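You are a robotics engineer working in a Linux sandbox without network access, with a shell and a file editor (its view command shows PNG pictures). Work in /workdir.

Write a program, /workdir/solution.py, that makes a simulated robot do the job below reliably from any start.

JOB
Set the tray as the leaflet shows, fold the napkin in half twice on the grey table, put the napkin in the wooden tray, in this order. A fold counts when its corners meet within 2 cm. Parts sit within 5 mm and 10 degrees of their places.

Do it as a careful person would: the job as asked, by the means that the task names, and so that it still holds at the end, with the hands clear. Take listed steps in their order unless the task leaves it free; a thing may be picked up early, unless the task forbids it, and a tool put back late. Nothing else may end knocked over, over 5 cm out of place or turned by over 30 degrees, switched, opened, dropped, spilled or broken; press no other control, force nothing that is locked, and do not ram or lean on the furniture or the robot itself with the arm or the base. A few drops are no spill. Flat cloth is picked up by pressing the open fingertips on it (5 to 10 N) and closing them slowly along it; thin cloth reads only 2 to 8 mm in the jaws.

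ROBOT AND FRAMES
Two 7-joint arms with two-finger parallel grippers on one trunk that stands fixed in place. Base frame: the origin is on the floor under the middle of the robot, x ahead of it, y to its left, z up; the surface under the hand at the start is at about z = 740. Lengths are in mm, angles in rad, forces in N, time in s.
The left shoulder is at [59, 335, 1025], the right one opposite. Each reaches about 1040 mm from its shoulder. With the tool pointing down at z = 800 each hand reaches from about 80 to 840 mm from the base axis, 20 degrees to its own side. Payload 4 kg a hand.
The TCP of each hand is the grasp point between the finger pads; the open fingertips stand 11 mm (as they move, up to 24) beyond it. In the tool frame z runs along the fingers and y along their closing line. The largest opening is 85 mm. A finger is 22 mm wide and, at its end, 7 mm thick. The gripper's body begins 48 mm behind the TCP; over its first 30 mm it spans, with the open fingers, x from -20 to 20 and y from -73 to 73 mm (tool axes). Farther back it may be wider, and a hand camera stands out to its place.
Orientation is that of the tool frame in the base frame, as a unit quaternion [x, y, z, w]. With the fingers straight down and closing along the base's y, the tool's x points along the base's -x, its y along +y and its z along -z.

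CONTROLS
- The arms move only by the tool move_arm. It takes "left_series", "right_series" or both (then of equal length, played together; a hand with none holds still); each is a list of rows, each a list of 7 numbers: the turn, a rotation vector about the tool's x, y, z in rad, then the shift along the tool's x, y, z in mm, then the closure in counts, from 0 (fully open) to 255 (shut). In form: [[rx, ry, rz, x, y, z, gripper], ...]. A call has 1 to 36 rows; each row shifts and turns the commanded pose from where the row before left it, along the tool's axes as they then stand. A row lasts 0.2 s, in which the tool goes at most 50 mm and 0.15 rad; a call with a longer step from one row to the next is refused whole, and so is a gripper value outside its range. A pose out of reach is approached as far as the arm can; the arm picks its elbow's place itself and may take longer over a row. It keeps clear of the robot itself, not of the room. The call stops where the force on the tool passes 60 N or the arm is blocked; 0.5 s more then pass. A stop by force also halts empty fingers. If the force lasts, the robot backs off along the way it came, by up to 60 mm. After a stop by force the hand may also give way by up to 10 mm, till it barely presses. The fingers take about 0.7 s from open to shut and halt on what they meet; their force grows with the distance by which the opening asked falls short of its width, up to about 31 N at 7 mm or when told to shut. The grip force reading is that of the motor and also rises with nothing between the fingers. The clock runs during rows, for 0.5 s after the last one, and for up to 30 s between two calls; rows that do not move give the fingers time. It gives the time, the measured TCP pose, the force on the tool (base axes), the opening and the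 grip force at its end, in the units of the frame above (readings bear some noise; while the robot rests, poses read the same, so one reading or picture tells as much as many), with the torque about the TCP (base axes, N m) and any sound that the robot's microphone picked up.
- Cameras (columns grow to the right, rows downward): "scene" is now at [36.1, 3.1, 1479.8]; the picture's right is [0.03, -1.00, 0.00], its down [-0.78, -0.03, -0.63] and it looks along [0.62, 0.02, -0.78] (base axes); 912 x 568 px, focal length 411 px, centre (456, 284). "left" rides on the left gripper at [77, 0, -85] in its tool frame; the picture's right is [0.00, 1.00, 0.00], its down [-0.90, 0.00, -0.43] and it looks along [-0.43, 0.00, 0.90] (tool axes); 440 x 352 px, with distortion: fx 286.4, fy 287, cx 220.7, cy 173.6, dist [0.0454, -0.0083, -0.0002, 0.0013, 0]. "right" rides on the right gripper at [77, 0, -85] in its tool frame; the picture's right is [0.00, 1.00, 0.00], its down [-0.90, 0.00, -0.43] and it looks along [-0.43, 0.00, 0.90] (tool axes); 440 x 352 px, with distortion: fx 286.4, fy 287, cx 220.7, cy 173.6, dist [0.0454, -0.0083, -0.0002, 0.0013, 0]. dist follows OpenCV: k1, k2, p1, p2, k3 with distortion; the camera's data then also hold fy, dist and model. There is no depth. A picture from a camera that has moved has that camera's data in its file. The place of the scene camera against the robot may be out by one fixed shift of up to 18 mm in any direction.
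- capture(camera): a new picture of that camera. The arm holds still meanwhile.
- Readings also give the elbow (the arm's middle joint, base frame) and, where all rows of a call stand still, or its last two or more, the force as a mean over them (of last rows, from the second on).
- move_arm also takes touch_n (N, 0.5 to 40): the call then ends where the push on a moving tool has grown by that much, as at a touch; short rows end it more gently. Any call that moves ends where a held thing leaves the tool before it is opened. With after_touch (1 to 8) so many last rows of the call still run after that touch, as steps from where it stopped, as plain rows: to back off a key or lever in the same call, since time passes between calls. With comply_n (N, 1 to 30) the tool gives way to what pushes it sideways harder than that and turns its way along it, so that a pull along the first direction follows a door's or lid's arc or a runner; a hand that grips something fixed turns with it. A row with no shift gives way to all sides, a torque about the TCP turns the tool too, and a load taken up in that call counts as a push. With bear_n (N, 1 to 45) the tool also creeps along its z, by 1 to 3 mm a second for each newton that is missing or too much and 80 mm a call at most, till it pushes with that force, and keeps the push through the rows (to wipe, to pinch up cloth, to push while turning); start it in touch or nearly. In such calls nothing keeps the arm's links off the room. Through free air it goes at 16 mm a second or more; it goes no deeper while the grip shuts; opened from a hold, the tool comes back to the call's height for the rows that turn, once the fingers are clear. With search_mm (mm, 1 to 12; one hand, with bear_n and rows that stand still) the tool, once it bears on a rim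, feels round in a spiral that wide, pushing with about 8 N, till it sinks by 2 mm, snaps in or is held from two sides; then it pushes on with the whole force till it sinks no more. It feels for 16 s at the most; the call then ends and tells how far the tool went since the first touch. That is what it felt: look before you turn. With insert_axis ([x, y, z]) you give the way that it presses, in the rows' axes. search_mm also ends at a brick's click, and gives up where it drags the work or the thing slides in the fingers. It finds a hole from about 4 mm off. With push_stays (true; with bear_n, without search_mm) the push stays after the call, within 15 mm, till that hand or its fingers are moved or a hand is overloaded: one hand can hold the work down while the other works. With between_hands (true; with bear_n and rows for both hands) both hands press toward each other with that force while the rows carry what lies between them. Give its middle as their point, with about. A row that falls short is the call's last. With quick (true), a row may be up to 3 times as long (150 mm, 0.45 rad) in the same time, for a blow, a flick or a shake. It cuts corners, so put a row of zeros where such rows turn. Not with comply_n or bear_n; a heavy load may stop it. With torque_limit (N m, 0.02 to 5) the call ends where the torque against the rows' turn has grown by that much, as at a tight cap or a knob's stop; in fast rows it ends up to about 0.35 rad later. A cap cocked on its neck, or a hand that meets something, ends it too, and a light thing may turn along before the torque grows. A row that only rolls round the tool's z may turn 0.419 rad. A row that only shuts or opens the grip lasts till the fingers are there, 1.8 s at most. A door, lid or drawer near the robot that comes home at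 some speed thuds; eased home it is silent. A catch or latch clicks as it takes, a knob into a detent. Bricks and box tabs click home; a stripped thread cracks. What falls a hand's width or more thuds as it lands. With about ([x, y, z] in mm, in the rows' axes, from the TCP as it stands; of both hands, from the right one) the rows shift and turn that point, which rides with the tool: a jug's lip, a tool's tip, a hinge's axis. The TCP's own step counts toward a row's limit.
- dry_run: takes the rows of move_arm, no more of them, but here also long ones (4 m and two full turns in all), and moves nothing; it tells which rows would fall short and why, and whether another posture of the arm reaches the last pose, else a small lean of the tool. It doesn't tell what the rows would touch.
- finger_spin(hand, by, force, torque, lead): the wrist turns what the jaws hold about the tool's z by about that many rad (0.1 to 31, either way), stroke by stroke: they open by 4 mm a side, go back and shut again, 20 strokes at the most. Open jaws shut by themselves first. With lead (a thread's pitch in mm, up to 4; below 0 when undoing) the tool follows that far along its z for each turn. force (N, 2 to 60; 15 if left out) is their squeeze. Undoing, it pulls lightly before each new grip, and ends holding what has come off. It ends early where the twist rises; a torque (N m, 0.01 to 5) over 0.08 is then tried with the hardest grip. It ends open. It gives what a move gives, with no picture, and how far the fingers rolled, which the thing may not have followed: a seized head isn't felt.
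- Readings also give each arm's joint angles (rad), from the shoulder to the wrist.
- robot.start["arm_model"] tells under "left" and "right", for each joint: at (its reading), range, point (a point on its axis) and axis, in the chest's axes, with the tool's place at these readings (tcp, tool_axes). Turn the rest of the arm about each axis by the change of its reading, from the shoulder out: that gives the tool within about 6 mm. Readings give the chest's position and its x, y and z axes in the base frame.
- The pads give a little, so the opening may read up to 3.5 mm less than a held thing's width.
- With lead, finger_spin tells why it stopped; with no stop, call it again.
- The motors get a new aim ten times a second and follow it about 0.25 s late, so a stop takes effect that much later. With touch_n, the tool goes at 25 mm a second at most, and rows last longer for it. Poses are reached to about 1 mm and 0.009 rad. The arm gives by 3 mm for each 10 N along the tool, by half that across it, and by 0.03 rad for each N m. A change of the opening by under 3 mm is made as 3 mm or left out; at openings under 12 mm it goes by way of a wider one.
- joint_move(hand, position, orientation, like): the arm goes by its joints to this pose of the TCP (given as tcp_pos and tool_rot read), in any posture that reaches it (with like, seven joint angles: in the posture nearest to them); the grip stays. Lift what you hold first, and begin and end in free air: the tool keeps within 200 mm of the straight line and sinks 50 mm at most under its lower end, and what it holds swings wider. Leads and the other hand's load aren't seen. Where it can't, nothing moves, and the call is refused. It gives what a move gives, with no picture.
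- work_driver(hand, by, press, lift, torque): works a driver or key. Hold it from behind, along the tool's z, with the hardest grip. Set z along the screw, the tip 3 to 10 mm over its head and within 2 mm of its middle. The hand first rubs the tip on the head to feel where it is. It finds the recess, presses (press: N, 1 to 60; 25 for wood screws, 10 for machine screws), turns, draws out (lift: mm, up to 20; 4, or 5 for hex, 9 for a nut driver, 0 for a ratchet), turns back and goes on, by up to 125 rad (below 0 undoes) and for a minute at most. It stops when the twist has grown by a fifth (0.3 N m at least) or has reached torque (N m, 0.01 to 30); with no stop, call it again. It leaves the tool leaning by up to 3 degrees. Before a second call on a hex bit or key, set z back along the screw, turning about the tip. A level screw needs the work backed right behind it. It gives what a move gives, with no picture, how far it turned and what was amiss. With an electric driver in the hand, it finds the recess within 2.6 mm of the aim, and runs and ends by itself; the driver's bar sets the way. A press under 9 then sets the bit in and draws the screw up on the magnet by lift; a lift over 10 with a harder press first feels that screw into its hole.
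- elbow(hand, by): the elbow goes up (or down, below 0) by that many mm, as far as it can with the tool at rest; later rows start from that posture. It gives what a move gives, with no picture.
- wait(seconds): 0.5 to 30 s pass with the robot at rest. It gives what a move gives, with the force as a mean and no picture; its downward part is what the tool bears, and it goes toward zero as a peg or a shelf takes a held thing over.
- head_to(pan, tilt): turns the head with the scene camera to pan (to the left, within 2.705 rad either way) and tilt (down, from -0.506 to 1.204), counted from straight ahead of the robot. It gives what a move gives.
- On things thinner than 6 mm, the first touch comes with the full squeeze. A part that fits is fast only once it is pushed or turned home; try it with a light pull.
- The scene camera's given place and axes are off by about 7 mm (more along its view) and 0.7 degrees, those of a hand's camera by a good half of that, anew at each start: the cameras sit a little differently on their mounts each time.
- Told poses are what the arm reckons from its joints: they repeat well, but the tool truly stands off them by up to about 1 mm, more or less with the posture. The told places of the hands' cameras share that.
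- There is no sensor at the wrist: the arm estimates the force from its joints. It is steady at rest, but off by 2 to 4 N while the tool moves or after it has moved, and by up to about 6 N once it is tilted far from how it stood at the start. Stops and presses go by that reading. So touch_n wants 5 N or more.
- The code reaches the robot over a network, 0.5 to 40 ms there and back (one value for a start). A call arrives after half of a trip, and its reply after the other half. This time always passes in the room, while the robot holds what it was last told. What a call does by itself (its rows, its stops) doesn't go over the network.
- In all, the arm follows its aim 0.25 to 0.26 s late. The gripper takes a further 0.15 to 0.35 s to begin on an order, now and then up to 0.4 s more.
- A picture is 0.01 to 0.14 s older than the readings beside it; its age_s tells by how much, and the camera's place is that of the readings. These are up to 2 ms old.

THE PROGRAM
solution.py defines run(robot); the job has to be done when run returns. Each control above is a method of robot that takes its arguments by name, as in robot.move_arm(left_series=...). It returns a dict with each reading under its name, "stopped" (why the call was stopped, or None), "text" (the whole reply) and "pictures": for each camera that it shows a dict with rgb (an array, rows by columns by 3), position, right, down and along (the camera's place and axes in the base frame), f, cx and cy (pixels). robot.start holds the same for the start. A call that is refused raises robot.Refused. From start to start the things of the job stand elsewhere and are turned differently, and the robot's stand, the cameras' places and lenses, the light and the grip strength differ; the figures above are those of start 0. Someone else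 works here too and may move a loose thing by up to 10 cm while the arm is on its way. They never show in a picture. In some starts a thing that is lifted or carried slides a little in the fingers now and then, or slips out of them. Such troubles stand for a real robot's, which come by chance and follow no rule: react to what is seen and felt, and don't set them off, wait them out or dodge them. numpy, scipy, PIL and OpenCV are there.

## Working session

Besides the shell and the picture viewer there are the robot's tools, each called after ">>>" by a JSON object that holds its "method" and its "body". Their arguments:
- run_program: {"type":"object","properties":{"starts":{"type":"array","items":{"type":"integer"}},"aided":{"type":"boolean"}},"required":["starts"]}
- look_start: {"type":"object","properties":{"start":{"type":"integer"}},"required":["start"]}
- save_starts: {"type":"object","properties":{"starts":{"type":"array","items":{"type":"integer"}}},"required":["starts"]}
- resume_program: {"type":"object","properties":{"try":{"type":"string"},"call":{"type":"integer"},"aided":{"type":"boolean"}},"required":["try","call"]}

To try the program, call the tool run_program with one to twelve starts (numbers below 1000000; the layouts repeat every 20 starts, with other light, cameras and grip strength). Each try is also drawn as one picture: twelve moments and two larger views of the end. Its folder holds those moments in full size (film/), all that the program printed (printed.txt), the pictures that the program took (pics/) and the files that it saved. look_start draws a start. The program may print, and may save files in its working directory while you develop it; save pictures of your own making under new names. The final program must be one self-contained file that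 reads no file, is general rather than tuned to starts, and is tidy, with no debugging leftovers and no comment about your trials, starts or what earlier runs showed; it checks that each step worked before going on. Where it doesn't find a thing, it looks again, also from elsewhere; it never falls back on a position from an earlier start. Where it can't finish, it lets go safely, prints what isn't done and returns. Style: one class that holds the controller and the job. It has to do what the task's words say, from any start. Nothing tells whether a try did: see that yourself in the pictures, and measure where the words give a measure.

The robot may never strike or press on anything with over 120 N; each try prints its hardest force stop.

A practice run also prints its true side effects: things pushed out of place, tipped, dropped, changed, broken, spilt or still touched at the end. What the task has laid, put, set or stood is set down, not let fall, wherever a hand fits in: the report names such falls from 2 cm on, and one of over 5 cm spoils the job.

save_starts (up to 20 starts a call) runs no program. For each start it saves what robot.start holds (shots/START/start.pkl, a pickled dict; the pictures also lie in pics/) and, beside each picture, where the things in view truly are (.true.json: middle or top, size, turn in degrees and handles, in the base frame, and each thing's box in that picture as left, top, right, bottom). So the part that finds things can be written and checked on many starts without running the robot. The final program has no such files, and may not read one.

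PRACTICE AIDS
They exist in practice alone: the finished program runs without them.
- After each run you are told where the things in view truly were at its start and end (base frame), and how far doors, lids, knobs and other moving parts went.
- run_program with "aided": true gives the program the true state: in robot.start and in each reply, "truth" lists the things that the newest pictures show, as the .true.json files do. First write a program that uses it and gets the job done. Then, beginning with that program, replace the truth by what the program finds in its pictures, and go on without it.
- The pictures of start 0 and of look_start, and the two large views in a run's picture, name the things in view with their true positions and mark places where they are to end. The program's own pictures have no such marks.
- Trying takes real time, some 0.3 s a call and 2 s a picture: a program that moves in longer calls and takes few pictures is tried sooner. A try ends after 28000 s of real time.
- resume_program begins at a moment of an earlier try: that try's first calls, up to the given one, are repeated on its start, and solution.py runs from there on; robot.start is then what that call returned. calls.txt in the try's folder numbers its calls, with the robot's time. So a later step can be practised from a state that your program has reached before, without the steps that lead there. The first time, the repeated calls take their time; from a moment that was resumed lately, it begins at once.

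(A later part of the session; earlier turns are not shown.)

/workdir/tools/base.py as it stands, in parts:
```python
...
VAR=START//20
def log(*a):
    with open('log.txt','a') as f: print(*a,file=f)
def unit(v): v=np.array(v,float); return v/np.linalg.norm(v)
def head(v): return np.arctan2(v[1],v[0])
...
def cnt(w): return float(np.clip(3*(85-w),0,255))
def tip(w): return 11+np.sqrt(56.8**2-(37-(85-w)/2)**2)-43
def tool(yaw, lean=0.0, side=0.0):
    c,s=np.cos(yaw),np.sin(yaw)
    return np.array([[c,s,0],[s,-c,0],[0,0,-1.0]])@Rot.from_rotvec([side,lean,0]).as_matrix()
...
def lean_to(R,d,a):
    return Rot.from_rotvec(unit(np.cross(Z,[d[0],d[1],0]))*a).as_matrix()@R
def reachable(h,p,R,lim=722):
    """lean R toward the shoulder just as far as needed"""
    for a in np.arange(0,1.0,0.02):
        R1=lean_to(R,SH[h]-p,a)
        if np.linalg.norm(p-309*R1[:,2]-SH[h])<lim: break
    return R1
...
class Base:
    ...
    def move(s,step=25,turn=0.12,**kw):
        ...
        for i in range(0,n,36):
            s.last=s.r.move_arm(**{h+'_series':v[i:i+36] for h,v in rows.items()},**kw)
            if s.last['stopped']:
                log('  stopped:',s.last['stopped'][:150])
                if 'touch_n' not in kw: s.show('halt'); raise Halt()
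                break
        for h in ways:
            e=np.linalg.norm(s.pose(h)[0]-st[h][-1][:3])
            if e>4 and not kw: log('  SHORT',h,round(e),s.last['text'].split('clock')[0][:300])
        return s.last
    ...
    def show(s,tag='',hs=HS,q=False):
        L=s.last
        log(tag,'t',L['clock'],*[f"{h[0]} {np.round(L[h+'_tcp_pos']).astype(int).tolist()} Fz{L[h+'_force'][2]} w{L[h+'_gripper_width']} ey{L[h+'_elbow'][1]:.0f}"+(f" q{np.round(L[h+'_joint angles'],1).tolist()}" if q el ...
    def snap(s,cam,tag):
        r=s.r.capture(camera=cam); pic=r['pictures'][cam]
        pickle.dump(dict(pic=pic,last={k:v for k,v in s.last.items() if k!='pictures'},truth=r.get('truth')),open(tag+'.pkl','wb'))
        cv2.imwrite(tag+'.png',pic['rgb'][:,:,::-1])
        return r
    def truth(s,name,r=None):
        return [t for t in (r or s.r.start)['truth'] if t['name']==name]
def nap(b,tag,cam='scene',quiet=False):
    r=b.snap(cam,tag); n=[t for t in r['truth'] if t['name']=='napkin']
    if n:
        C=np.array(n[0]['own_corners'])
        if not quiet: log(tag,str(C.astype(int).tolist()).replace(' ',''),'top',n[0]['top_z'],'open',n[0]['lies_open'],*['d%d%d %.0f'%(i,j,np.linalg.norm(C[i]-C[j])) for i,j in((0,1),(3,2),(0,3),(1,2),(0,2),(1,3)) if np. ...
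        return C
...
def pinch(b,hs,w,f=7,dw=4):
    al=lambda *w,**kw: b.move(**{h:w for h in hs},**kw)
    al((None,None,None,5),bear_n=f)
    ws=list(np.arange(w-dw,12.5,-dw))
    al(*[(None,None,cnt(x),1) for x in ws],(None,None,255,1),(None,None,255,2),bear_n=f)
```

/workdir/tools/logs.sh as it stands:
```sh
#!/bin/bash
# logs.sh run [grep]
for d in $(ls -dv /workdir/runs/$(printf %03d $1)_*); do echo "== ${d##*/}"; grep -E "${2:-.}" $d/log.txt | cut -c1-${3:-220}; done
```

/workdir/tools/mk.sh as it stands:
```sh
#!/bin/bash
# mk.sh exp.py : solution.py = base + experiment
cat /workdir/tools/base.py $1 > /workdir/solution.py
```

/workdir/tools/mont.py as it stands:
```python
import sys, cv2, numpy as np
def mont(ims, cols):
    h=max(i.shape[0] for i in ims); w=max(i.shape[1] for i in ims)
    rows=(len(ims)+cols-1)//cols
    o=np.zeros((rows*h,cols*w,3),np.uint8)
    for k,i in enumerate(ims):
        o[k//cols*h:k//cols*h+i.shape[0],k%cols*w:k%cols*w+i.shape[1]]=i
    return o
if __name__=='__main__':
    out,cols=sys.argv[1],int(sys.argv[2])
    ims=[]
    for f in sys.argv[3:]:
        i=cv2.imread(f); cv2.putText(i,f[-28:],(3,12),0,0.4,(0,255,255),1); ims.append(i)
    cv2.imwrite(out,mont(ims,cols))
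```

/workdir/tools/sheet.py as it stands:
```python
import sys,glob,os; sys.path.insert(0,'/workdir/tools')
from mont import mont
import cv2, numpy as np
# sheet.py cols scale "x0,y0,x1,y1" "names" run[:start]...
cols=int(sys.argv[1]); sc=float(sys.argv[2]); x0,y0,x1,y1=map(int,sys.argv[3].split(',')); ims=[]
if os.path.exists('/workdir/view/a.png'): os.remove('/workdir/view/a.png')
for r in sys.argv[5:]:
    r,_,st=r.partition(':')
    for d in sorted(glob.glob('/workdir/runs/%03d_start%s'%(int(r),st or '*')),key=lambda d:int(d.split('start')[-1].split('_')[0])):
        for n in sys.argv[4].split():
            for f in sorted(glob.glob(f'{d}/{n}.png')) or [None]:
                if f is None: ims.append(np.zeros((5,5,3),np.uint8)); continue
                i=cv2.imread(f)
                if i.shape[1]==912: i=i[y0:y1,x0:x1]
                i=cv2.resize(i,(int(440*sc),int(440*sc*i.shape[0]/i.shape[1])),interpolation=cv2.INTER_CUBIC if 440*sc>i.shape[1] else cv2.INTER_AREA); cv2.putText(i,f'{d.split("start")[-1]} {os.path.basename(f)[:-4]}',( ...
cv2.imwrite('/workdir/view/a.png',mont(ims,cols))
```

>>> {"method": "run_program", "body": {"starts": [4,24,44], "aided": true}}

```text
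start 4: the program ran to its end; ended at 101 s after 55 calls; force stops 0; side effects: none; picture: runs/006_start4/film.png
truly, at the start (base frame, mm): breakfast tray middle [572.0, -165.0, 751.0], turned -84.0 degrees; egg cup middle [310.0, -127.0, 758.0], turned 23.0 degrees; boiled egg middle [369.0, 46.0, 772.0], turned 89.0 degrees; egg cup middle [399.0, -145.0, 758.0], turned 91.0 degrees; boiled egg middle [289.0, 62.0, 768.0], turned -154.0 degrees; egg spoon middle [369.0, -223.0, 748.0], turned -90.0 degrees; egg spoon middle [355.0, -280.0, 748.0], turned -89.0 degrees; salt pot middle [351.0, -337.0, 768.0], turned 45.0 degrees; pepper pot middle [273.0, -414.0, 768.0], turned 68.0 degrees; mustard pot middle [371.0, -397.0, 757.0], turned 17.0 degrees; mustard lid middle [305.0, 192.0, 754.0], turned 4.0 degrees; napkin middle [570.0, 256.0, 740.0], its own corners [[405.0, 405.0, 741.0], [421.0, 103.0, 741.0], [725.0, 113.0, 741.0], [709.0, 415.0, 741.0]], 100% lying open; grey table top [597.0, 34.0, 740.0], turned 90.0 degrees; wooden tray top [564.0, -86.0, 748.0], turned -84.0 degrees; pulp holder middle [368.0, 9.0, 749.0], turned 89.0 degrees; breakfast leaflet middle [828.0, -180.0, 873.0], turned -91.0 degrees
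truly, at the end (base frame, mm): breakfast tray middle [572.0, -165.0, 751.0], turned -84.0 degrees; egg cup middle [310.0, -127.0, 758.0], turned 23.0 degrees; boiled egg middle [369.0, 46.0, 772.0], turned 89.0 degrees; egg cup middle [399.0, -145.0, 758.0], turned 91.0 degrees; boiled egg middle [289.0, 62.0, 768.0], turned -154.0 degrees; egg spoon middle [369.0, -223.0, 748.0], turned -90.0 degrees; egg spoon middle [355.0, -280.0, 748.0], turned -89.0 degrees; salt pot middle [351.0, -337.0, 768.0], turned 45.0 degrees; pepper pot middle [273.0, -414.0, 768.0], turned 68.0 degrees; mustard lid middle [305.0, 192.0, 754.0], turned 4.0 degrees; napkin middle [578.0, 199.0, 742.0], its own corners [[424.0, 342.0, 741.0], [434.0, 155.0, 741.0], [730.0, 149.0, 743.0], [727.0, 321.0, 741.0]], 77% lying open; grey table top [597.0, 34.0, 740.0], turned 90.0 degrees; wooden tray top [564.0, -86.0, 748.0], turned -84.0 degrees; pulp holder middle [368.0, 9.0, 749.0], turned 89.0 degrees; breakfast leaflet middle [828.0, -180.0, 873.0], turned -91.0 degrees

start 24: the program ran to its end; ended at 93 s after 55 calls; force stops 0; side effects: none; picture: runs/006_start24/film.png
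truly, at the start (base frame, mm): breakfast tray middle [572.0, -165.0, 751.0], turned -84.0 degrees; egg cup middle [310.0, -127.0, 758.0], turned 23.0 degrees; boiled egg middle [369.0, 46.0, 772.0], turned 89.0 degrees; egg cup middle [399.0, -145.0, 758.0], turned 91.0 degrees; boiled egg middle [289.0, 62.0, 768.0], turned -154.0 degrees; egg spoon middle [369.0, -223.0, 748.0], turned -90.0 degrees; egg spoon middle [355.0, -280.0, 748.0], turned -89.0 degrees; salt pot middle [351.0, -337.0, 768.0], turned 45.0 degrees; pepper pot middle [273.0, -414.0, 768.0], turned 68.0 degrees; mustard pot middle [370.0, -398.0, 757.0], turned 17.0 degrees; mustard lid middle [305.0, 192.0, 754.0], turned 4.0 degrees; napkin middle [570.0, 256.0, 740.0], its own corners [[405.0, 405.0, 741.0], [421.0, 103.0, 741.0], [725.0, 113.0, 741.0], [709.0, 415.0, 741.0]], 100% lying open; grey table top [597.0, 33.0, 740.0], turned 90.0 degrees; wooden tray top [564.0, -86.0, 748.0], turned -84.0 degrees; pulp holder middle [368.0, 9.0, 749.0], turned 89.0 degrees
truly, at the end (base frame, mm): breakfast tray middle [572.0, -165.0, 751.0], turned -84.0 degrees; egg cup middle [310.0, -127.0, 758.0], turned 23.0 degrees; boiled egg middle [369.0, 46.0, 772.0], turned 89.0 degrees; egg cup middle [399.0, -145.0, 758.0], turned 91.0 degrees; boiled egg middle [289.0, 62.0, 768.0], turned -154.0 degrees; egg spoon middle [369.0, -223.0, 748.0], turned -90.0 degrees; egg spoon middle [355.0, -280.0, 748.0], turned -89.0 degrees; salt pot middle [351.0, -337.0, 768.0], turned 45.0 degrees; pepper pot middle [273.0, -414.0, 768.0], turned 68.0 degrees; mustard pot middle [370.0, -398.0, 757.0], turned 17.0 degrees; mustard lid middle [305.0, 192.0, 754.0], turned 4.0 degrees; napkin middle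 [580.0, 161.0, 742.0], its own corners [[436.0, 319.0, 741.0], [431.0, 123.0, 745.0], [720.0, 73.0, 741.0], [738.0, 286.0, 741.0]], 84% lying open; grey table top [597.0, 33.0, 740.0], turned 90.0 degrees; wooden tray top [564.0, -86.0, 748.0], turned -84.0 degrees; pulp holder middle [368.0, 9.0, 749.0], turned 89.0 degrees; breakfast leaflet middle [828.0, -180.0, 873.0], turned -91.0 degrees

start 44: the program ran to its end; ended at 102 s after 55 calls; force stops 0; side effects: none; picture: runs/006_start44/film.png
truly, at the start (base frame, mm): breakfast tray middle [572.0, -165.0, 751.0], turned -84.0 degrees; egg cup middle [310.0, -127.0, 758.0], turned 23.0 degrees; boiled egg middle [369.0, 46.0, 772.0], turned 89.0 degrees; egg cup middle [399.0, -145.0, 758.0], turned 91.0 degrees; boiled egg middle [289.0, 62.0, 768.0], turned -154.0 degrees; egg spoon middle [369.0, -223.0, 748.0], turned -90.0 degrees; egg spoon middle [355.0, -280.0, 748.0], turned -89.0 degrees; salt pot middle [351.0, -337.0, 768.0], turned 45.0 degrees; pepper pot middle [273.0, -414.0, 768.0], turned 68.0 degrees; mustard pot middle [371.0, -397.0, 757.0], turned 17.0 degrees; mustard lid middle [305.0, 192.0, 754.0], turned 4.0 degrees; napkin middle [570.0, 256.0, 740.0], its own corners [[405.0, 405.0, 741.0], [421.0, 103.0, 741.0], [725.0, 113.0, 741.0], [709.0, 415.0, 741.0]], 100% lying open; grey table top [597.0, 34.0, 740.0], turned 90.0 degrees; wooden tray top [564.0, -86.0, 748.0], turned -84.0 degrees; pulp holder middle [368.0, 9.0, 749.0], turned 89.0 degrees
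truly, at the end (base frame, mm): breakfast tray middle [571.0, -170.0, 751.0], turned -84.0 degrees; egg cup middle [310.0, -127.0, 758.0], turned 23.0 degrees; boiled egg middle [369.0, 46.0, 772.0], turned 89.0 degrees; egg cup middle [399.0, -145.0, 758.0], turned 91.0 degrees; boiled egg middle [289.0, 62.0, 768.0], turned -154.0 degrees; egg spoon middle [369.0, -223.0, 748.0], turned -90.0 degrees; egg spoon middle [355.0, -280.0, 748.0], turned -89.0 degrees; salt pot middle [351.0, -337.0, 768.0], turned 45.0 degrees; pepper pot middle [273.0, -414.0, 768.0], turned 68.0 degrees; mustard pot middle [371.0, -397.0, 757.0], turned 17.0 degrees; mustard lid middle [305.0, 192.0, 754.0], turned 4.0 degrees; napkin middle [606.0, 160.0, 742.0], its own corners [[442.0, 301.0, 741.0], [476.0, 16.0, 741.0], [716.0, 69.0, 741.0], [745.0, 315.0, 741.0]], 92% lying open; wooden tray top [562.0, -91.0, 748.0], turned -84.0 degrees; pulp holder middle [368.0, 9.0, 749.0], turned 89.0 degrees; breakfast leaflet middle [828.0, -180.0, 873.0], turned -91.0 degrees
```

```bash
cd /workdir; tools/logs.sh 6 '^\(|stopped|real'; python3 tools/sheet.py 6 0.65 190,150,465,370 "l?" 6
```

```text
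== 006_start4
(30, 17, 10, 0, 7) t4.9 [2.2, 1.4] [2.2, 1.4] [[-1, -6, -24], [-18, 9, -33]]
(40, 22, 10, 0, 7) t15.2 [2.5, 2.2] [2.2, 2.2] [[-1, -9, -19], [-5, 5, -35]]
(50, 27, 10, 0, 7) t9.7 [11.2, 4.3] [11.2, 2.2] [[1, -17, -44], [17, 1, -52]]
(24, 14, 10, 0, 7) t4.7 [0.0, 0.0] [0.0, 0.0] [[-19, -12, -67], [-15, -5, -69]]
(30, 17, 10, 0, 10) t8.7 [2.2, 4.0] [2.2, 1.4] [[-8, -10, -66], [-13, -6, -66]]
(30, 17, 10, 0, 5) t5.5 [2.2, 0.0] [2.2, 0.0] [[-14, -18, -63], [-28, -2, -70]]
real 349
== 006_start24
(40, 14, 10, 0, 7) t5.5 [1.5, 1.5] [1.5, 1.5] [[1, -7, -25], [0, -7, -25]]
(50, 15, 10, 0, 7) t7.0 [6.3, 1.5] [5.5, 1.5] [[-3, -9, -26], [0, -8, -24]]
(60, 15, 10, 0, 7) t8.0 [2.2, 1.5] [2.2, 1.5] [[0, -9, -24], [0, -15, -31]]
(40, 8, 10, 0, 7) t10.6 [3.0, 8.9] [3.0, 8.5] [[0, -17, -23], [-3, -4, -24]]
(40, 14, 10, 0, 10) t9.2 [5.5, 1.9] [1.9, 1.9] [[0, 1, -15], [6, -2, -61]]
(30, 10, 10, 0, 10) t4.4 [0.0, 0.0] [0.0, 0.0] [[-26, -12, -74], [-24, -8, -70]]
real 320
== 006_start44
  stopped: stopped in row 4 (right hand): the held thing left the tool; the commanded pose is now the measured one
(40, 15, 15, 45, 7) t9.0 [0.0, 7.2] [0.0, 0.0] [[-33, -19, -50], [-24, 0, -50]]
(50, 20, 20, 45, 7) t9.7 [2.1, 2.1] [2.1, 2.1] [[-2, 1, -26], [-5, -8, -33]]
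(60, 15, 15, 45, 7) t12.0 [2.1, 6.3] [2.1, 2.1] [[1, 0, -25], [1, 1, -24]]
(30, 10, 18, 90, 7) t4.7 [0.3, 1.2] [0.3, 1.2] [[0, -9, -57], [-5, -21, -43]]
(40, 10, 23, 90, 7) t9.1 [6.3, 2.1] [1.5, 2.1] [[-16, 4, -51], [-9, -8, -36]]
(30, 14, 14, 45, 7) t4.7 [1.5, 1.5] [1.5, 1.5] [[-28, 15, -40], [-11, -4, -35]]
real 362
```

View /workdir/view/a.png

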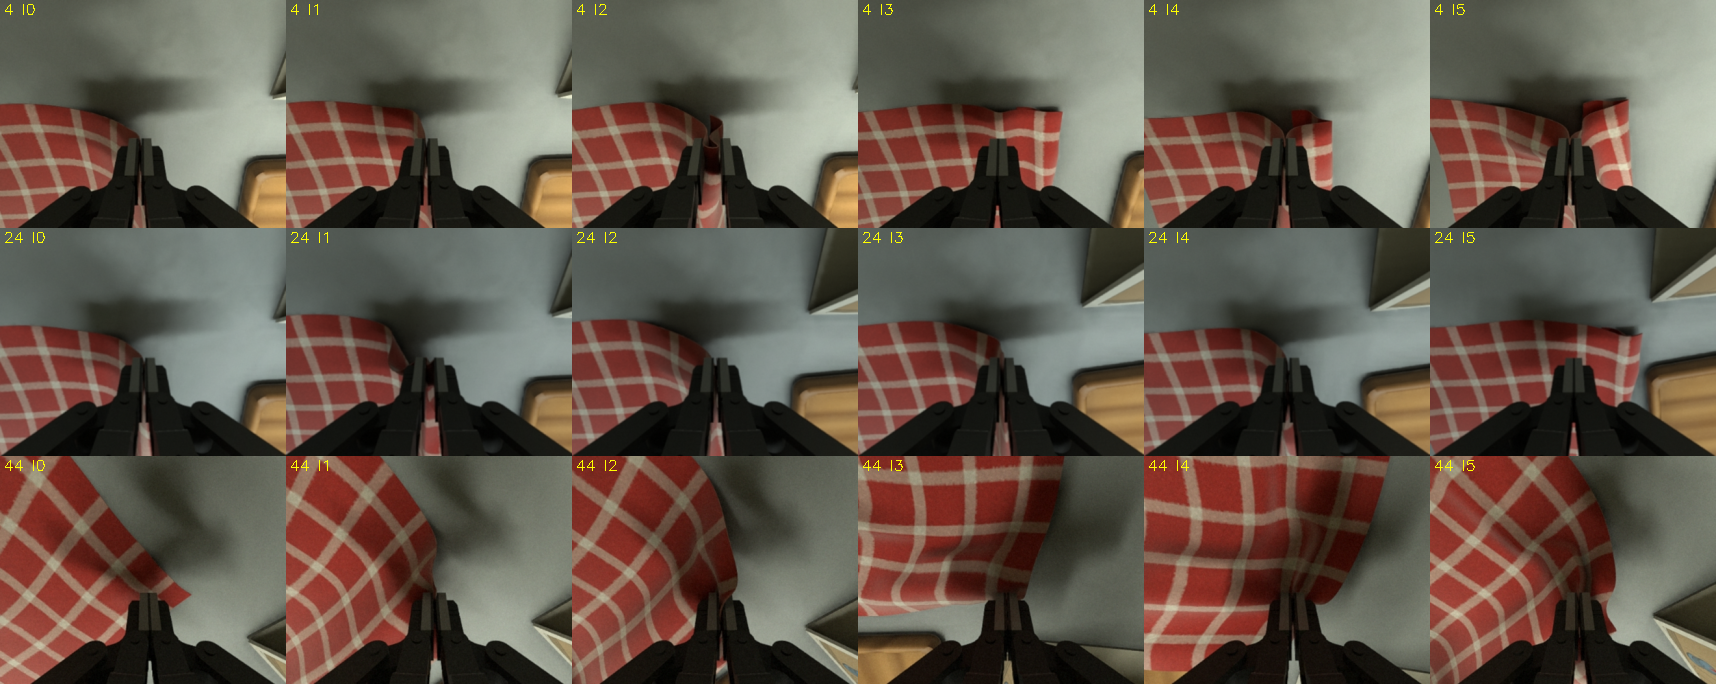

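```bash
cd /workdir; sed -i "s/log('  SHORT',h,round(e),s.last\['text'\].split('clock')\[0\]\[:300\])/log('  SHORT',h,np.round(s.pose(h)[0]-st[h][-1][:3]),s.last['text'].split('clock')[0][:300])/" tools/base.py
cat > exp/e5.py <<'E'

def fold(b,tag,P,u,v,w,f,lean,hang=152,spread=2,wr=30):
    """P: pinch points; u: laying direction; v: from right to left hand"""
    R={'right':tool(head(-v)),'left':tool(head(v))}; z=tip(w)
    b.move(**{h:[(P[h]+Z*100,R[h],None),(None,None,cnt(w),1),(P[h]+Z*(z+6),),(None,None,None,1)] for h in HS}); b.show(tag+' at',q=True)
    pinch(b,HS,w,f); b.show(tag+' shut'); b.snap('left',tag+'h0')
    S={'left':v*spread,'right':-v*spread}
    def mv(pts,**kw):
        b.move(**{h:[(P[h]+S[h]+u*s+Z*(24+z),lean_to(R[h],u,a)) for s,z,a in pts] for h in HS},**kw)
    H=hang-w/2
    mv([(0,30,0),(-15,H+15,0)],step=15); b.show(tag+' up'); nap(b,tag+'s1')
    mv([(15,H-15,0.05),(hang-25,22,lean*0.9),(hang-10,8,lean)],step=12); b.show(tag+' down'); nap(b,tag+'s2',quiet=True); b.snap('left',tag+'h2')
    b.move(**{h:[(None,None,cnt(wr),1)] for h in HS}); b.snap('left',tag+'h3')
    mv([(hang+20,50,lean),(hang+20,110,0)],step=20)
def look(b,tag,c):
    b.move(left=[([c[0]-20,c[1],900],tool(0,0.44),0)],right=[([400,-100,950],)]); C=nap(b,tag+'s5'); b.snap('left',tag+'h4'); return C
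def main(b):
    w,f,lean,inset=[(40,7,0.5,12),(34,7,0.25,12),(50,9,0.5,16)][VAR%3]
    b.move(left=[([600,208,950],tool(0))],right=[([450,-100,950],)])
    C=np.array(b.truth('napkin')[0]['own_corners']); C[:,2]=740
    a,e=(C[0]+C[1])/2,(C[2]+C[3])/2; v=unit(e-a); u=np.cross(v,Z)
    fold(b,'A',{'right':a+v*(inset+3),'left':e-v*inset},u,v,w,f,lean)
    C=look(b,'A',[565,190]); C[:,2]=740
    n,fa=(C[0]+C[1])/2,(C[2]+C[3])/2; u=unit(n-fa); v=np.cross(Z,u)*-1
    if v[1]<0: v=-v
    m=(n+fa)/2
    b.move(left=[([565,300,900],tool(np.pi/2))],right=[([500,0,900],tool(0)),([520,60,900],tool(-np.pi/2))])
    fold(b,'B',{'right':m-v*(150-inset),'left':m-v*(inset+2)},u,v,w,f,lean)
    C=look(b,'B',[500,190])
E
tools/mk.sh exp/e5.py
```

```text
(no output)
```

>>> {"method": "run_program", "body": {"starts": [4,24,44], "aided": true}}

```text
start 4: the program ran to its end; ended at 48 s after 22 calls; force stops 0; side effects: bt napkin is still touched; picture: runs/007_start4/film.png
truly, at the start (base frame, mm): breakfast tray middle [572.0, -165.0, 751.0], turned -84.0 degrees; egg cup middle [310.0, -127.0, 758.0], turned 23.0 degrees; boiled egg middle [369.0, 46.0, 772.0], turned 89.0 degrees; egg cup middle [399.0, -145.0, 758.0], turned 91.0 degrees; boiled egg middle [289.0, 62.0, 768.0], turned -154.0 degrees; egg spoon middle [369.0, -223.0, 748.0], turned -90.0 degrees; egg spoon middle [355.0, -280.0, 748.0], turned -89.0 degrees; salt pot middle [351.0, -337.0, 768.0], turned 45.0 degrees; pepper pot middle [273.0, -414.0, 768.0], turned 68.0 degrees; mustard pot middle [371.0, -397.0, 757.0], turned 17.0 degrees; mustard lid middle [305.0, 192.0, 754.0], turned 4.0 degrees; napkin middle [570.0, 256.0, 740.0], its own corners [[405.0, 405.0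, 741.0], [421.0, 103.0, 741.0], [725.0, 113.0, 741.0], [709.0, 415.0, 741.0]], 100% lying open; grey table top [597.0, 34.0, 740.0], turned 90.0 degrees; wooden tray top [564.0, -86.0, 748.0], turned -84.0 degrees; pulp holder middle [368.0, 9.0, 749.0], turned 89.0 degrees; breakfast leaflet middle [828.0, -180.0, 873.0], turned -91.0 degrees
truly, at the end (base frame, mm): breakfast tray middle [572.0, -165.0, 751.0], turned -84.0 degrees; egg cup middle [310.0, -127.0, 758.0], turned 23.0 degrees; boiled egg middle [369.0, 46.0, 772.0], turned 89.0 degrees; egg cup middle [399.0, -145.0, 758.0], turned 91.0 degrees; boiled egg middle [289.0, 62.0, 768.0], turned -154.0 degrees; egg spoon middle [369.0, -223.0, 748.0], turned -90.0 degrees; egg spoon middle [355.0, -280.0, 748.0], turned -89.0 degrees; mustard lid middle [305.0, 192.0, 754.0], turned 4.0 degrees; napkin middle [571.0, 201.0, 747.0], its own corners [[438.0, 289.0, 741.0], [421.0, 258.0, 741.0], [715.0, 265.0, 741.0], [677.0, 289.0, 741.0]], 50% lying open; grey table top [597.0, 34.0, 740.0], turned 90.0 degrees; wooden tray top [564.0, -86.0, 748.0], turned -84.0 degrees; pulp holder middle [368.0, 9.0, 749.0], turned 89.0 degrees; breakfast leaflet middle [828.0, -180.0, 873.0], turned -91.0 degrees

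start 24: the program ran to its end; ended at 66 s after 32 calls; force stops 0; side effects: none; picture: runs/007_start24/film.png
truly, at the start (base frame, mm): breakfast tray middle [572.0, -165.0, 751.0], turned -84.0 degrees; egg cup middle [310.0, -127.0, 758.0], turned 23.0 degrees; boiled egg middle [369.0, 46.0, 772.0], turned 89.0 degrees; egg cup middle [399.0, -145.0, 758.0], turned 91.0 degrees; boiled egg middle [289.0, 62.0, 768.0], turned -154.0 degrees; egg spoon middle [369.0, -223.0, 748.0], turned -90.0 degrees; egg spoon middle [355.0, -280.0, 748.0], turned -89.0 degrees; salt pot middle [351.0, -337.0, 768.0], turned 45.0 degrees; pepper pot middle [273.0, -414.0, 768.0], turned 68.0 degrees; mustard pot middle [370.0, -398.0, 757.0], turned 17.0 degrees; mustard lid middle [305.0, 192.0, 754.0], turned 4.0 degrees; napkin middle [570.0, 256.0, 740.0], its own corners [[405.0, 405.0, 741.0], [421.0, 103.0, 741.0], [725.0, 113.0, 741.0], [709.0, 415.0, 741.0]], 100% lying open; grey table top [597.0, 33.0, 740.0], turned 90.0 degrees; wooden tray top [564.0, -86.0, 748.0], turned -84.0 degrees; pulp holder middle [368.0, 9.0, 749.0], turned 89.0 degrees
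truly, at the end (base frame, mm): breakfast tray middle [572.0, -165.0, 751.0], turned -84.0 degrees; egg cup middle [310.0, -127.0, 758.0], turned 23.0 degrees; boiled egg middle [369.0, 46.0, 772.0], turned 89.0 degrees; egg cup middle [399.0, -145.0, 758.0], turned 91.0 degrees; boiled egg middle [289.0, 62.0, 768.0], turned -154.0 degrees; egg spoon middle [369.0, -223.0, 748.0], turned -90.0 degrees; egg spoon middle [355.0, -280.0, 748.0], turned -89.0 degrees; salt pot middle [351.0, -337.0, 768.0], turned 45.0 degrees; pepper pot middle [273.0, -414.0, 768.0], turned 68.0 degrees; mustard pot middle [370.0, -398.0, 757.0], turned 17.0 degrees; mustard lid middle [305.0, 192.0, 754.0], turned 4.0 degrees; napkin middle [527.0, 212.0, 747.0], its own corners [[551.0, 297.0, 741.0], [410.0, 247.0, 741.0], [712.0, 252.0, 741.0], [554.0, 263.0, 753.0]], 35% lying open; grey table top [597.0, 33.0, 740.0], turned 90.0 degrees; wooden tray top [564.0, -86.0, 748.0], turned -84.0 degrees; pulp holder middle [368.0, 9.0, 749.0], turned 89.0 degrees; breakfast leaflet middle [828.0, -180.0, 873.0], turned -91.0 degrees

start 44: the program ran to its end; ended at 67 s after 32 calls; force stops 0; side effects: none; picture: runs/007_start44/film.png
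truly, at the start (base frame, mm): breakfast tray middle [572.0, -165.0, 751.0], turned -84.0 degrees; egg cup middle [310.0, -127.0, 758.0], turned 23.0 degrees; boiled egg middle [369.0, 46.0, 772.0], turned 89.0 degrees; egg cup middle [399.0, -145.0, 758.0], turned 91.0 degrees; boiled egg middle [289.0, 62.0, 768.0], turned -154.0 degrees; egg spoon middle [369.0, -223.0, 748.0], turned -90.0 degrees; egg spoon middle [355.0, -280.0, 748.0], turned -89.0 degrees; salt pot middle [351.0, -337.0, 768.0], turned 45.0 degrees; pepper pot middle [273.0, -414.0, 768.0], turned 68.0 degrees; mustard pot middle [371.0, -397.0, 757.0], turned 17.0 degrees; mustard lid middle [305.0, 192.0, 754.0], turned 4.0 degrees; napkin middle [570.0, 256.0, 740.0], its own corners [[405.0, 405.0, 741.0], [421.0, 103.0, 741.0], [725.0, 113.0, 741.0], [709.0, 415.0, 741.0]], 100% lying open; grey table top [597.0, 34.0, 740.0], turned 90.0 degrees; wooden tray top [564.0, -86.0, 748.0], turned -84.0 degrees; pulp holder middle [368.0, 9.0, 749.0], turned 89.0 degrees
truly, at the end (base frame, mm): breakfast tray middle [572.0, -165.0, 751.0], turned -84.0 degrees; egg cup middle [310.0, -127.0, 758.0], turned 23.0 degrees; boiled egg middle [369.0, 46.0, 772.0], turned 89.0 degrees; egg cup middle [399.0, -145.0, 758.0], turned 91.0 degrees; boiled egg middle [289.0, 62.0, 768.0], turned -154.0 degrees; egg spoon middle [369.0, -223.0, 748.0], turned -90.0 degrees; egg spoon middle [355.0, -280.0, 748.0], turned -89.0 degrees; salt pot middle [351.0, -337.0, 768.0], turned 45.0 degrees; pepper pot middle [273.0, -414.0, 768.0], turned 68.0 degrees; mustard pot middle [371.0, -397.0, 757.0], turned 17.0 degrees; mustard lid middle [305.0, 192.0, 754.0], turned 4.0 degrees; napkin middle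 [492.0, 190.0, 744.0], its own corners [[557.0, 263.0, 741.0], [562.0, 252.0, 741.0], [571.0, 234.0, 741.0], [566.0, 269.0, 741.0]], 28% lying open; grey table top [597.0, 34.0, 740.0], turned 90.0 degrees; wooden tray top [564.0, -86.0, 748.0], turned -84.0 degrees; pulp holder middle [368.0, 9.0, 749.0], turned 89.0 degrees; breakfast leaflet middle [828.0, -180.0, 873.0], turned -91.0 degrees
```

```bash
cd /workdir; tools/logs.sh 7 'stopped|real|SHORT|halt|up|s5'; python3 tools/sheet.py 6 0.65 150,100,500,380 "As1 Ah2 Ah4 Bs1 Bh2 Bh4" 7
```

```text
== 007_start4
  SHORT left [-1.  0. -5.] 
  SHORT right [-1. -0. -7.] 
A up t 20.6 l [705, 279, 906] Fz-1.3 w2.2 ey374 r [424, 269, 904] Fz-1.5 w2.2 ey-12
  SHORT left [-0. 12. 10.] 
  SHORT right [-0.  8.  6.] 
  SHORT left [ -3.  36. -87.] 
  SHORT right [ -1.  25. -84.] 
As5 [[407,266,741],[417,258,741],[718,264,741],[712,270,741]] top 760.0 open 0.52 d01 13 d32 8
  SHORT right [-20. -60.  -2.] 
  stopped: stopped in row 3 (right hand): the held thing left the tool; the commanded pose is now the measured one
halt t 48.2 l [564, 253, 801] Fz-0.8 w2.2 ey323 r [567, 124, 800] Fz-1.9 w0.0 ey-60
real 113
== 007_start24
  SHORT left [-2.  1. -6.] 
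  SHORT right [-0.  1. -4.] 
A up t 26.4 l [704, 279, 908] Fz-1.1 w1.9 ey385 r [425, 270, 910] Fz0.4 w1.5 ey-4
As5 [[407,254,741],[416,246,741],[717,255,741],[712,259,741]] top 753.0 open 0.53 d01 12 d32 6
  SHORT right [-20. -60.  -2.] 
  SHORT left [ 0.  0. -4.] 
  SHORT right [ 0. -2. -5.] 
B up t 55.4 l [578, 242, 910] Fz-0.6 w1.9 ey339 r [582, 112, 909] Fz-1.3 w0.0 ey-69
Bs5 [[551,297,741],[410,247,741],[712,252,741],[554,263,753]] top 771.0 open 0.35 d03 36
real 171
== 007_start44
  SHORT left [-2.  0. -8.] 
  SHORT right [-2. -1. -9.] 
A up t 23.2 l [701, 279, 898] Fz0.1 w2.1 ey373 r [428, 269, 897] Fz0.7 w2.1 ey-8
  SHORT left [-1.  7.  6.] 
  SHORT left [ -3.  32. -89.] 
  SHORT right [  0.  20. -88.] 
As5 [[408,261,741],[416,255,741],[714,240,741],[708,272,741]] top 755.0 open 0.5 d01 10 d32 33
  SHORT right [-19. -60.  -1.] 
  SHORT left [-0. -1. -6.] 
  SHORT right [-0. -2. -6.] 
B up t 56.7 l [576, 240, 900] Fz-0.4 w3.3 ey305 r [576, 119, 900] Fz-1.9 w3.6 ey-67
  SHORT left [7. 1. 6.] 
  SHORT left [ 35.   1. -94.] 
  SHORT right [ 21.   0. -88.] 
Bs5 [[557,263,741],[562,252,741],[571,234,741],[566,269,741]] top 761.0 open 0.28 d01 12 d32 35 d03 11 d12 20 d02 32 d13 17
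real 219
```

View /workdir/view/a.png

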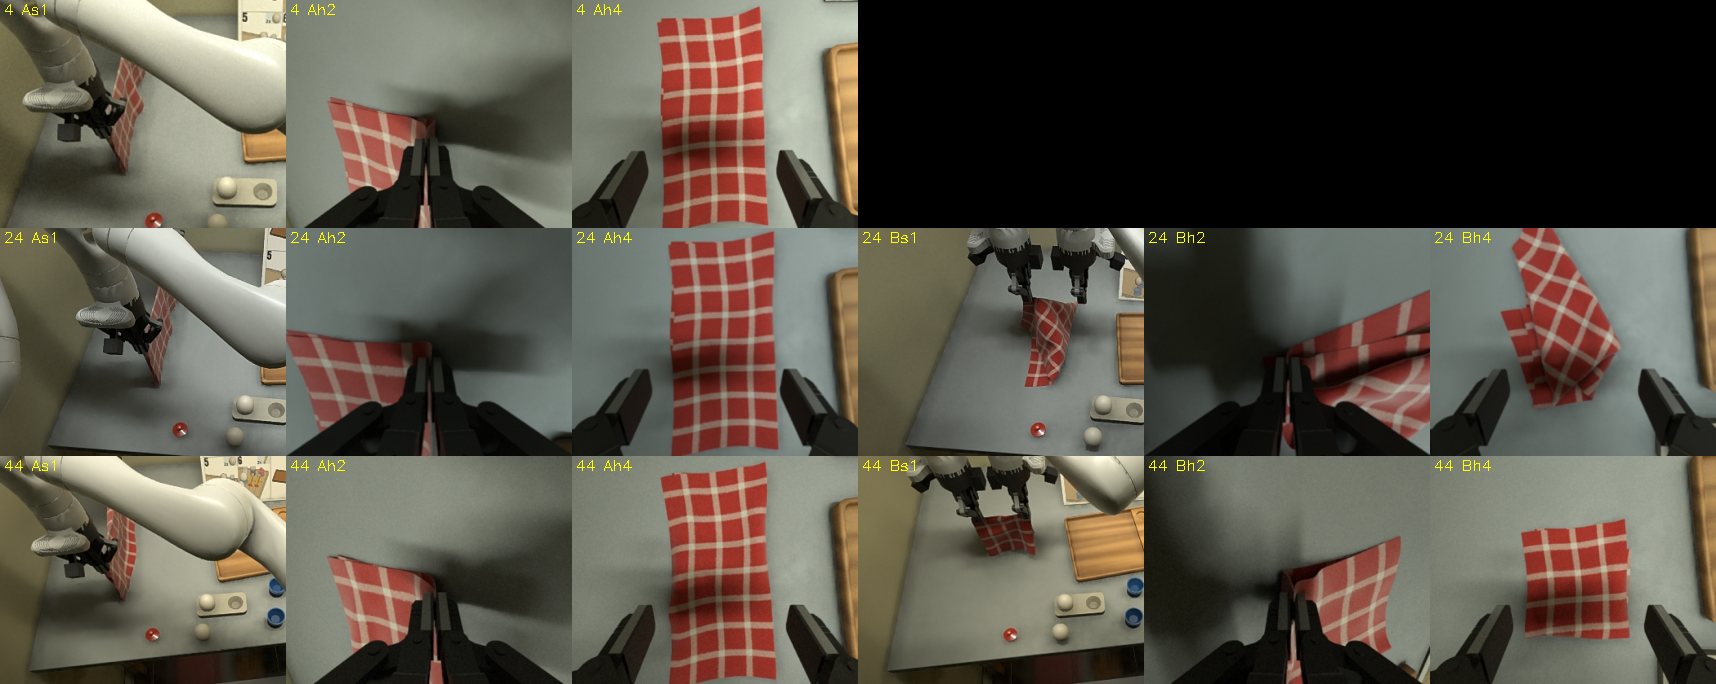

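```bash
cd /workdir; grep -vE 'SHORT' runs/007_start4/log.txt | cut -c1-230; python3 - <<'E'
import pickle,numpy as np
for n in ('Ah0','Ah2','Ah3','Bh0'):
    d=pickle.load(open(f'runs/007_start4/{n}.pkl','rb'))['last']
    print(n,[l for l in d['text'].split('\n') if not l.startswith(('chest','head','left_el','right_el','right_'))])
E
cat runs/007_start4/calls.txt | head -18 | tr '\n' ';'; python3 tools/sheet.py 5 0.75 150,100,500,380 "Ah3 Bh0 film/04* film/05* film/06*" 7:4 7:24
```

```text
A at t 11.7 l [706, 264, 769] Fz-0.6 w40.3 ey279 q[0.2, 1.1, 0.1, 1.0, -0.1, 1.1, -0.1] r [428, 254, 769] Fz-1.3 w40.0 ey-39 q[0.8, 1.3, -0.7, 0.7, 0.7, 1.3, 1.9]
A shut t 16.4 l [707, 264, 764] Fz6.7 w2.2 ey278 r [430, 255, 765] Fz7.3 w2.2 ey-39
A up t 20.6 l [705, 279, 906] Fz-1.3 w2.2 ey374 r [424, 269, 904] Fz-1.5 w2.2 ey-12
As1 [[409,270,743],[418,265,746],[711,272,745],[712,285,748]] top 896.0 open 0.09 d01 11 d32 13
A down t 24.8 l [711, 134, 782] Fz-1.0 w2.2 ey147 r [430, 121, 778] Fz-0.8 w2.2 ey-263
As5 [[407,266,741],[417,258,741],[718,264,741],[712,270,741]] top 760.0 open 0.52 d01 13 d32 8
B at t 42.2 l [563, 249, 769] Fz0.2 w40.0 ey320 q[0.1, 0.8, -0.2, 1.6, 0.2, 0.7, -1.9] r [565, 126, 768] Fz-0.3 w40.0 ey-54 q[0.8, 1.2, 0.2, 0.8, -0.2, 1.2, -2.2]
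B shut t 47.1 l [565, 249, 765] Fz6.6 w2.2 ey319 r [566, 127, 765] Fz6.5 w0.0 ey-54
  stopped: stopped in row 3 (right hand): the held thing left the tool; the commanded pose is now the measured one
halt t 48.2 l [564, 253, 801] Fz-0.8 w2.2 ey323 r [567, 124, 800] Fz-1.9 w0.0 ey-60
real 113
Ah0 ['clock: 16.4', 'left_tcp_pos: [707.3, 264.1, 764.5]', 'left_tool_rot: [1.0, 0.019, 0.007, 0.0]', 'left_force: [1.6, 0.7, 6.7]', 'left_mean force: [1.58, 0.59, 7.41]', 'left_wrist_torque: [0.0, 0.15, -0.08]', 'left_gripper_width: 2.2', 'left_gripper_force: 29.3', 'left_joint angles: [0.154, 1.077, 0.133, 0.997, -0.131, 1.063, -0.068]', "left joints allow a turn about the tool's z of: [3.665, -2.618]", "right joints allow a turn about the tool's z of: [5.411, -1.222]"]
Ah2 ['clock: 24.8', 'left_tcp_pos: [711.3, 134.0, 781.7]', 'left_tool_rot: [0.973, 0.018, 0.0, -0.228]', 'left_force: [-0.9, -1.6, -1.0]', 'left_wrist_torque: [0.31, 0.29, 0.14]', 'left_gripper_width: 2.2', 'left_gripper_force: 28.7', 'left_joint angles: [0.466, 1.513, -0.3, 0.042, 0.714, 1.801, -0.463]', 'left hand out of reach, approached as far as the arm can: row 18 (row 18: joint 4 at its end (1 is at the shoulder); short by 6.0 mm and 0.017 rad)', "left joints allow a turn about the tool's z of: [3.491, -2.443]", "right joints allow a turn about the tool's z of: [6.283, -1.571]"]
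Ah3 ['clock: 26.3', 'left_tcp_pos: [712.0, 134.3, 781.9]', 'left_tool_rot: [0.974, 0.018, 0.0, -0.227]', 'left_force: [1.4, -0.6, -0.3]', 'left_mean force: [0.48, -1.01, -0.59]', 'left_wrist_torque: [0.12, 0.26, 0.16]', 'left_gripper_width: 29.9', 'left_gripper_force: 0.0', 'left_joint angles: [0.468, 1.52, -0.3, 0.021, 0.714, 1.81, -0.454]', "left joints allow a turn about the tool's z of: [3.491, -2.443]", "right joints allow a turn about the tool's z of: [6.283, -1.571]"]
Bh0 ['clock: 47.1', 'left_tcp_pos: [564.8, 249.0, 764.9]', 'left_tool_rot: [0.703, 0.711, 0.001, 0.001]', 'left_force: [-0.5, 0.5, 6.6]', 'left_mean force: [-0.24, 0.48, 7.22]', 'left_wrist_torque: [-0.15, 0.12, -0.08]', 'left_gripper_width: 2.2', 'left_gripper_force: 28.7', 'left_joint angles: [0.052, 0.827, -0.169, 1.614, 0.19, 0.714, -1.894]', "left joints allow a turn about the tool's z of: [5.76, -1.92]", "right joints allow a turn about the tool's z of: [1.047, -5.585]"]
1 6.0 s move_arm;2 11.7 s move_arm;3 13.2 s move_arm;4 16.4 s move_arm;5 16.4 s capture;6 20.6 s move_arm;7 20.6 s capture;8 24.8 s move_arm;9 24.8 s capture;10 24.9 s capture;11 26.3 s move_arm;12 26.3 s capture;13 27.4 s move_arm;14 30.6 s move_arm;15 30.6 s capture;16 30.7 s capture;17 36.7 s move_arm;18 42.2 s move_arm;
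```

View /workdir/view/a.png

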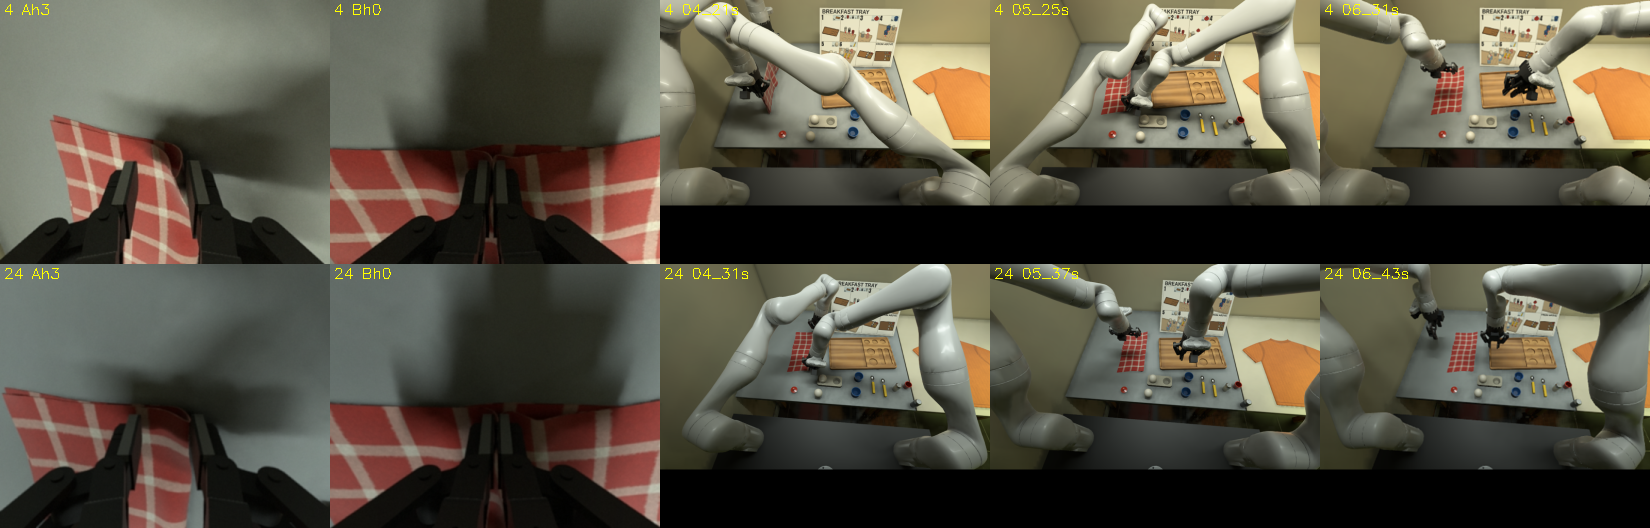

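```bash
cd /workdir; python3 - <<'E'
s=open('tools/base.py').read()
s=s.replace("s.last['text'].split('clock')[0][:300])","[l[:160] for l in s.last['text'].split('\\n') if 'row' in l])").replace("if e>4 and not kw","if e>10 and not kw")
s+='''
def unpinch(b,hs,w,f=5,dw=8):
    ws=list(np.arange(14,w,dw))+[w]
    b.move(**{h:[(None,None,cnt(x),1) for x in ws] for h in hs},bear_n=f)
def fold(b,tag,P,u,v,w,f,lean=0.25,hang=152,spread=2,wr=30,back=50,clear=25,snaps=True):
    R={'right':tool(head(-v)),'left':tool(head(v))}; z=tip(w)
    b.move(**{h:[(P[h]+Z*100,R[h],None),(None,None,cnt(w),1),(P[h]+Z*(z+7),),(None,None,None,1)] for h in HS})
    pinch(b,HS,w,f); b.show(tag+' shut')
    if snaps: b.snap('left',tag+'h0')
    S={'left':v*spread,'right':-v*spread}
    def mv(pts,**kw):
        b.move(**{h:[(q,reachable(h,q,lean_to(R[h],u,a),715)) for s,z,a in pts for q in [P[h]+S[h]+u*s+Z*(24+z)]] for h in HS},**kw)
    H=hang-w/2
    mv([(0,30,0),(0,H+clear,0),(-back,H+clear,0)],step=15); b.show(tag+' up')
    if snaps: nap(b,tag+'s1')
    mv([(20-back,H,0),(70-back,H-35,0.05),(hang-35,22,lean*0.9),(hang-15,8,lean)],step=12); b.show(tag+' down')
    b.move(**{h:[(None,None,cnt(wr),1)] for h in HS})
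    mv([(hang+5,50,lean),(hang+5,110,0)],step=20)
def look(b,tag,c):
    b.move(left=[([c[0]-20,c[1],900],tool(0,0.44),0)],right=[([400,-100,950],)]); C=nap(b,tag+'s5','left'); return C
'''
open('tools/base.py','w').write(s)
E
cat > exp/e6.py <<'E'

SETS=[[(45,9,18),(55,9,18),(70,9,18),(55,6,18),(55,12,18),(55,9,28)],
      [(70,6,14),(60,9,12),(50,9,25),(80,9,18),(45,12,18),(60,7,22)],
      [(60,10,20),(60,10,14),(60,5,20),(50,7,16),(70,10,25),(60,10,20)]]
def main(b):
    b.move(left=[([600,208,950],tool(0))],right=[([450,-100,950],)])
    C=np.array(b.truth('napkin')[0]['own_corners']); C[:,2]=740
    a,e=(C[0]+C[1])/2,(C[2]+C[3])/2; v=unit(e-a); u=np.cross(v,Z)
    fold(b,'A',{'right':a+v*17,'left':e-v*14},u,v,45,8,snaps=False)
    C=look(b,'A',[565,190]); C[:,2]=740
    b.move(left=[([565,300,900],tool(np.pi/4)),([565,300,900],tool(np.pi/2))],right=[([500,0,900],tool(0)),([520,60,900],tool(-np.pi/2))])
    for k,(w,f,inset) in enumerate(SETS[VAR%3]):
        n,fa=(C[0]+C[1])/2,(C[2]+C[3])/2; u=unit(n-fa); v=np.cross(Z,u)
        if v[1]<0: v=-v
        m=(n+fa)/2+u*[0,60,-30,30,90,-10][k]
        P={'right':m-v*(148-inset),'left':m-v*(inset+2)}; R={'right':tool(head(-v)),'left':tool(head(v))}
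        b.move(**{h:[(P[h]+Z*60,R[h],None),(None,None,cnt(w),1),(P[h]+Z*(tip(w)+7),),(None,None,None,1)] for h in HS})
        pinch(b,HS,w,f,5); ws=[b.last[h+'_gripper_width'] for h in HS]; b.snap('left',f'l{k}'); b.snap('right',f'r{k}')
        unpinch(b,HS,w)
        b.move(**{h:[(P[h]+Z*70,)] for h in HS})
        log((w,f,inset),ws); C=nap(b,f'u{k}','left'); C[:,2]=740
    look(b,'B',[565,190])
E
tools/mk.sh exp/e6.py
```

```text
(no output)
```

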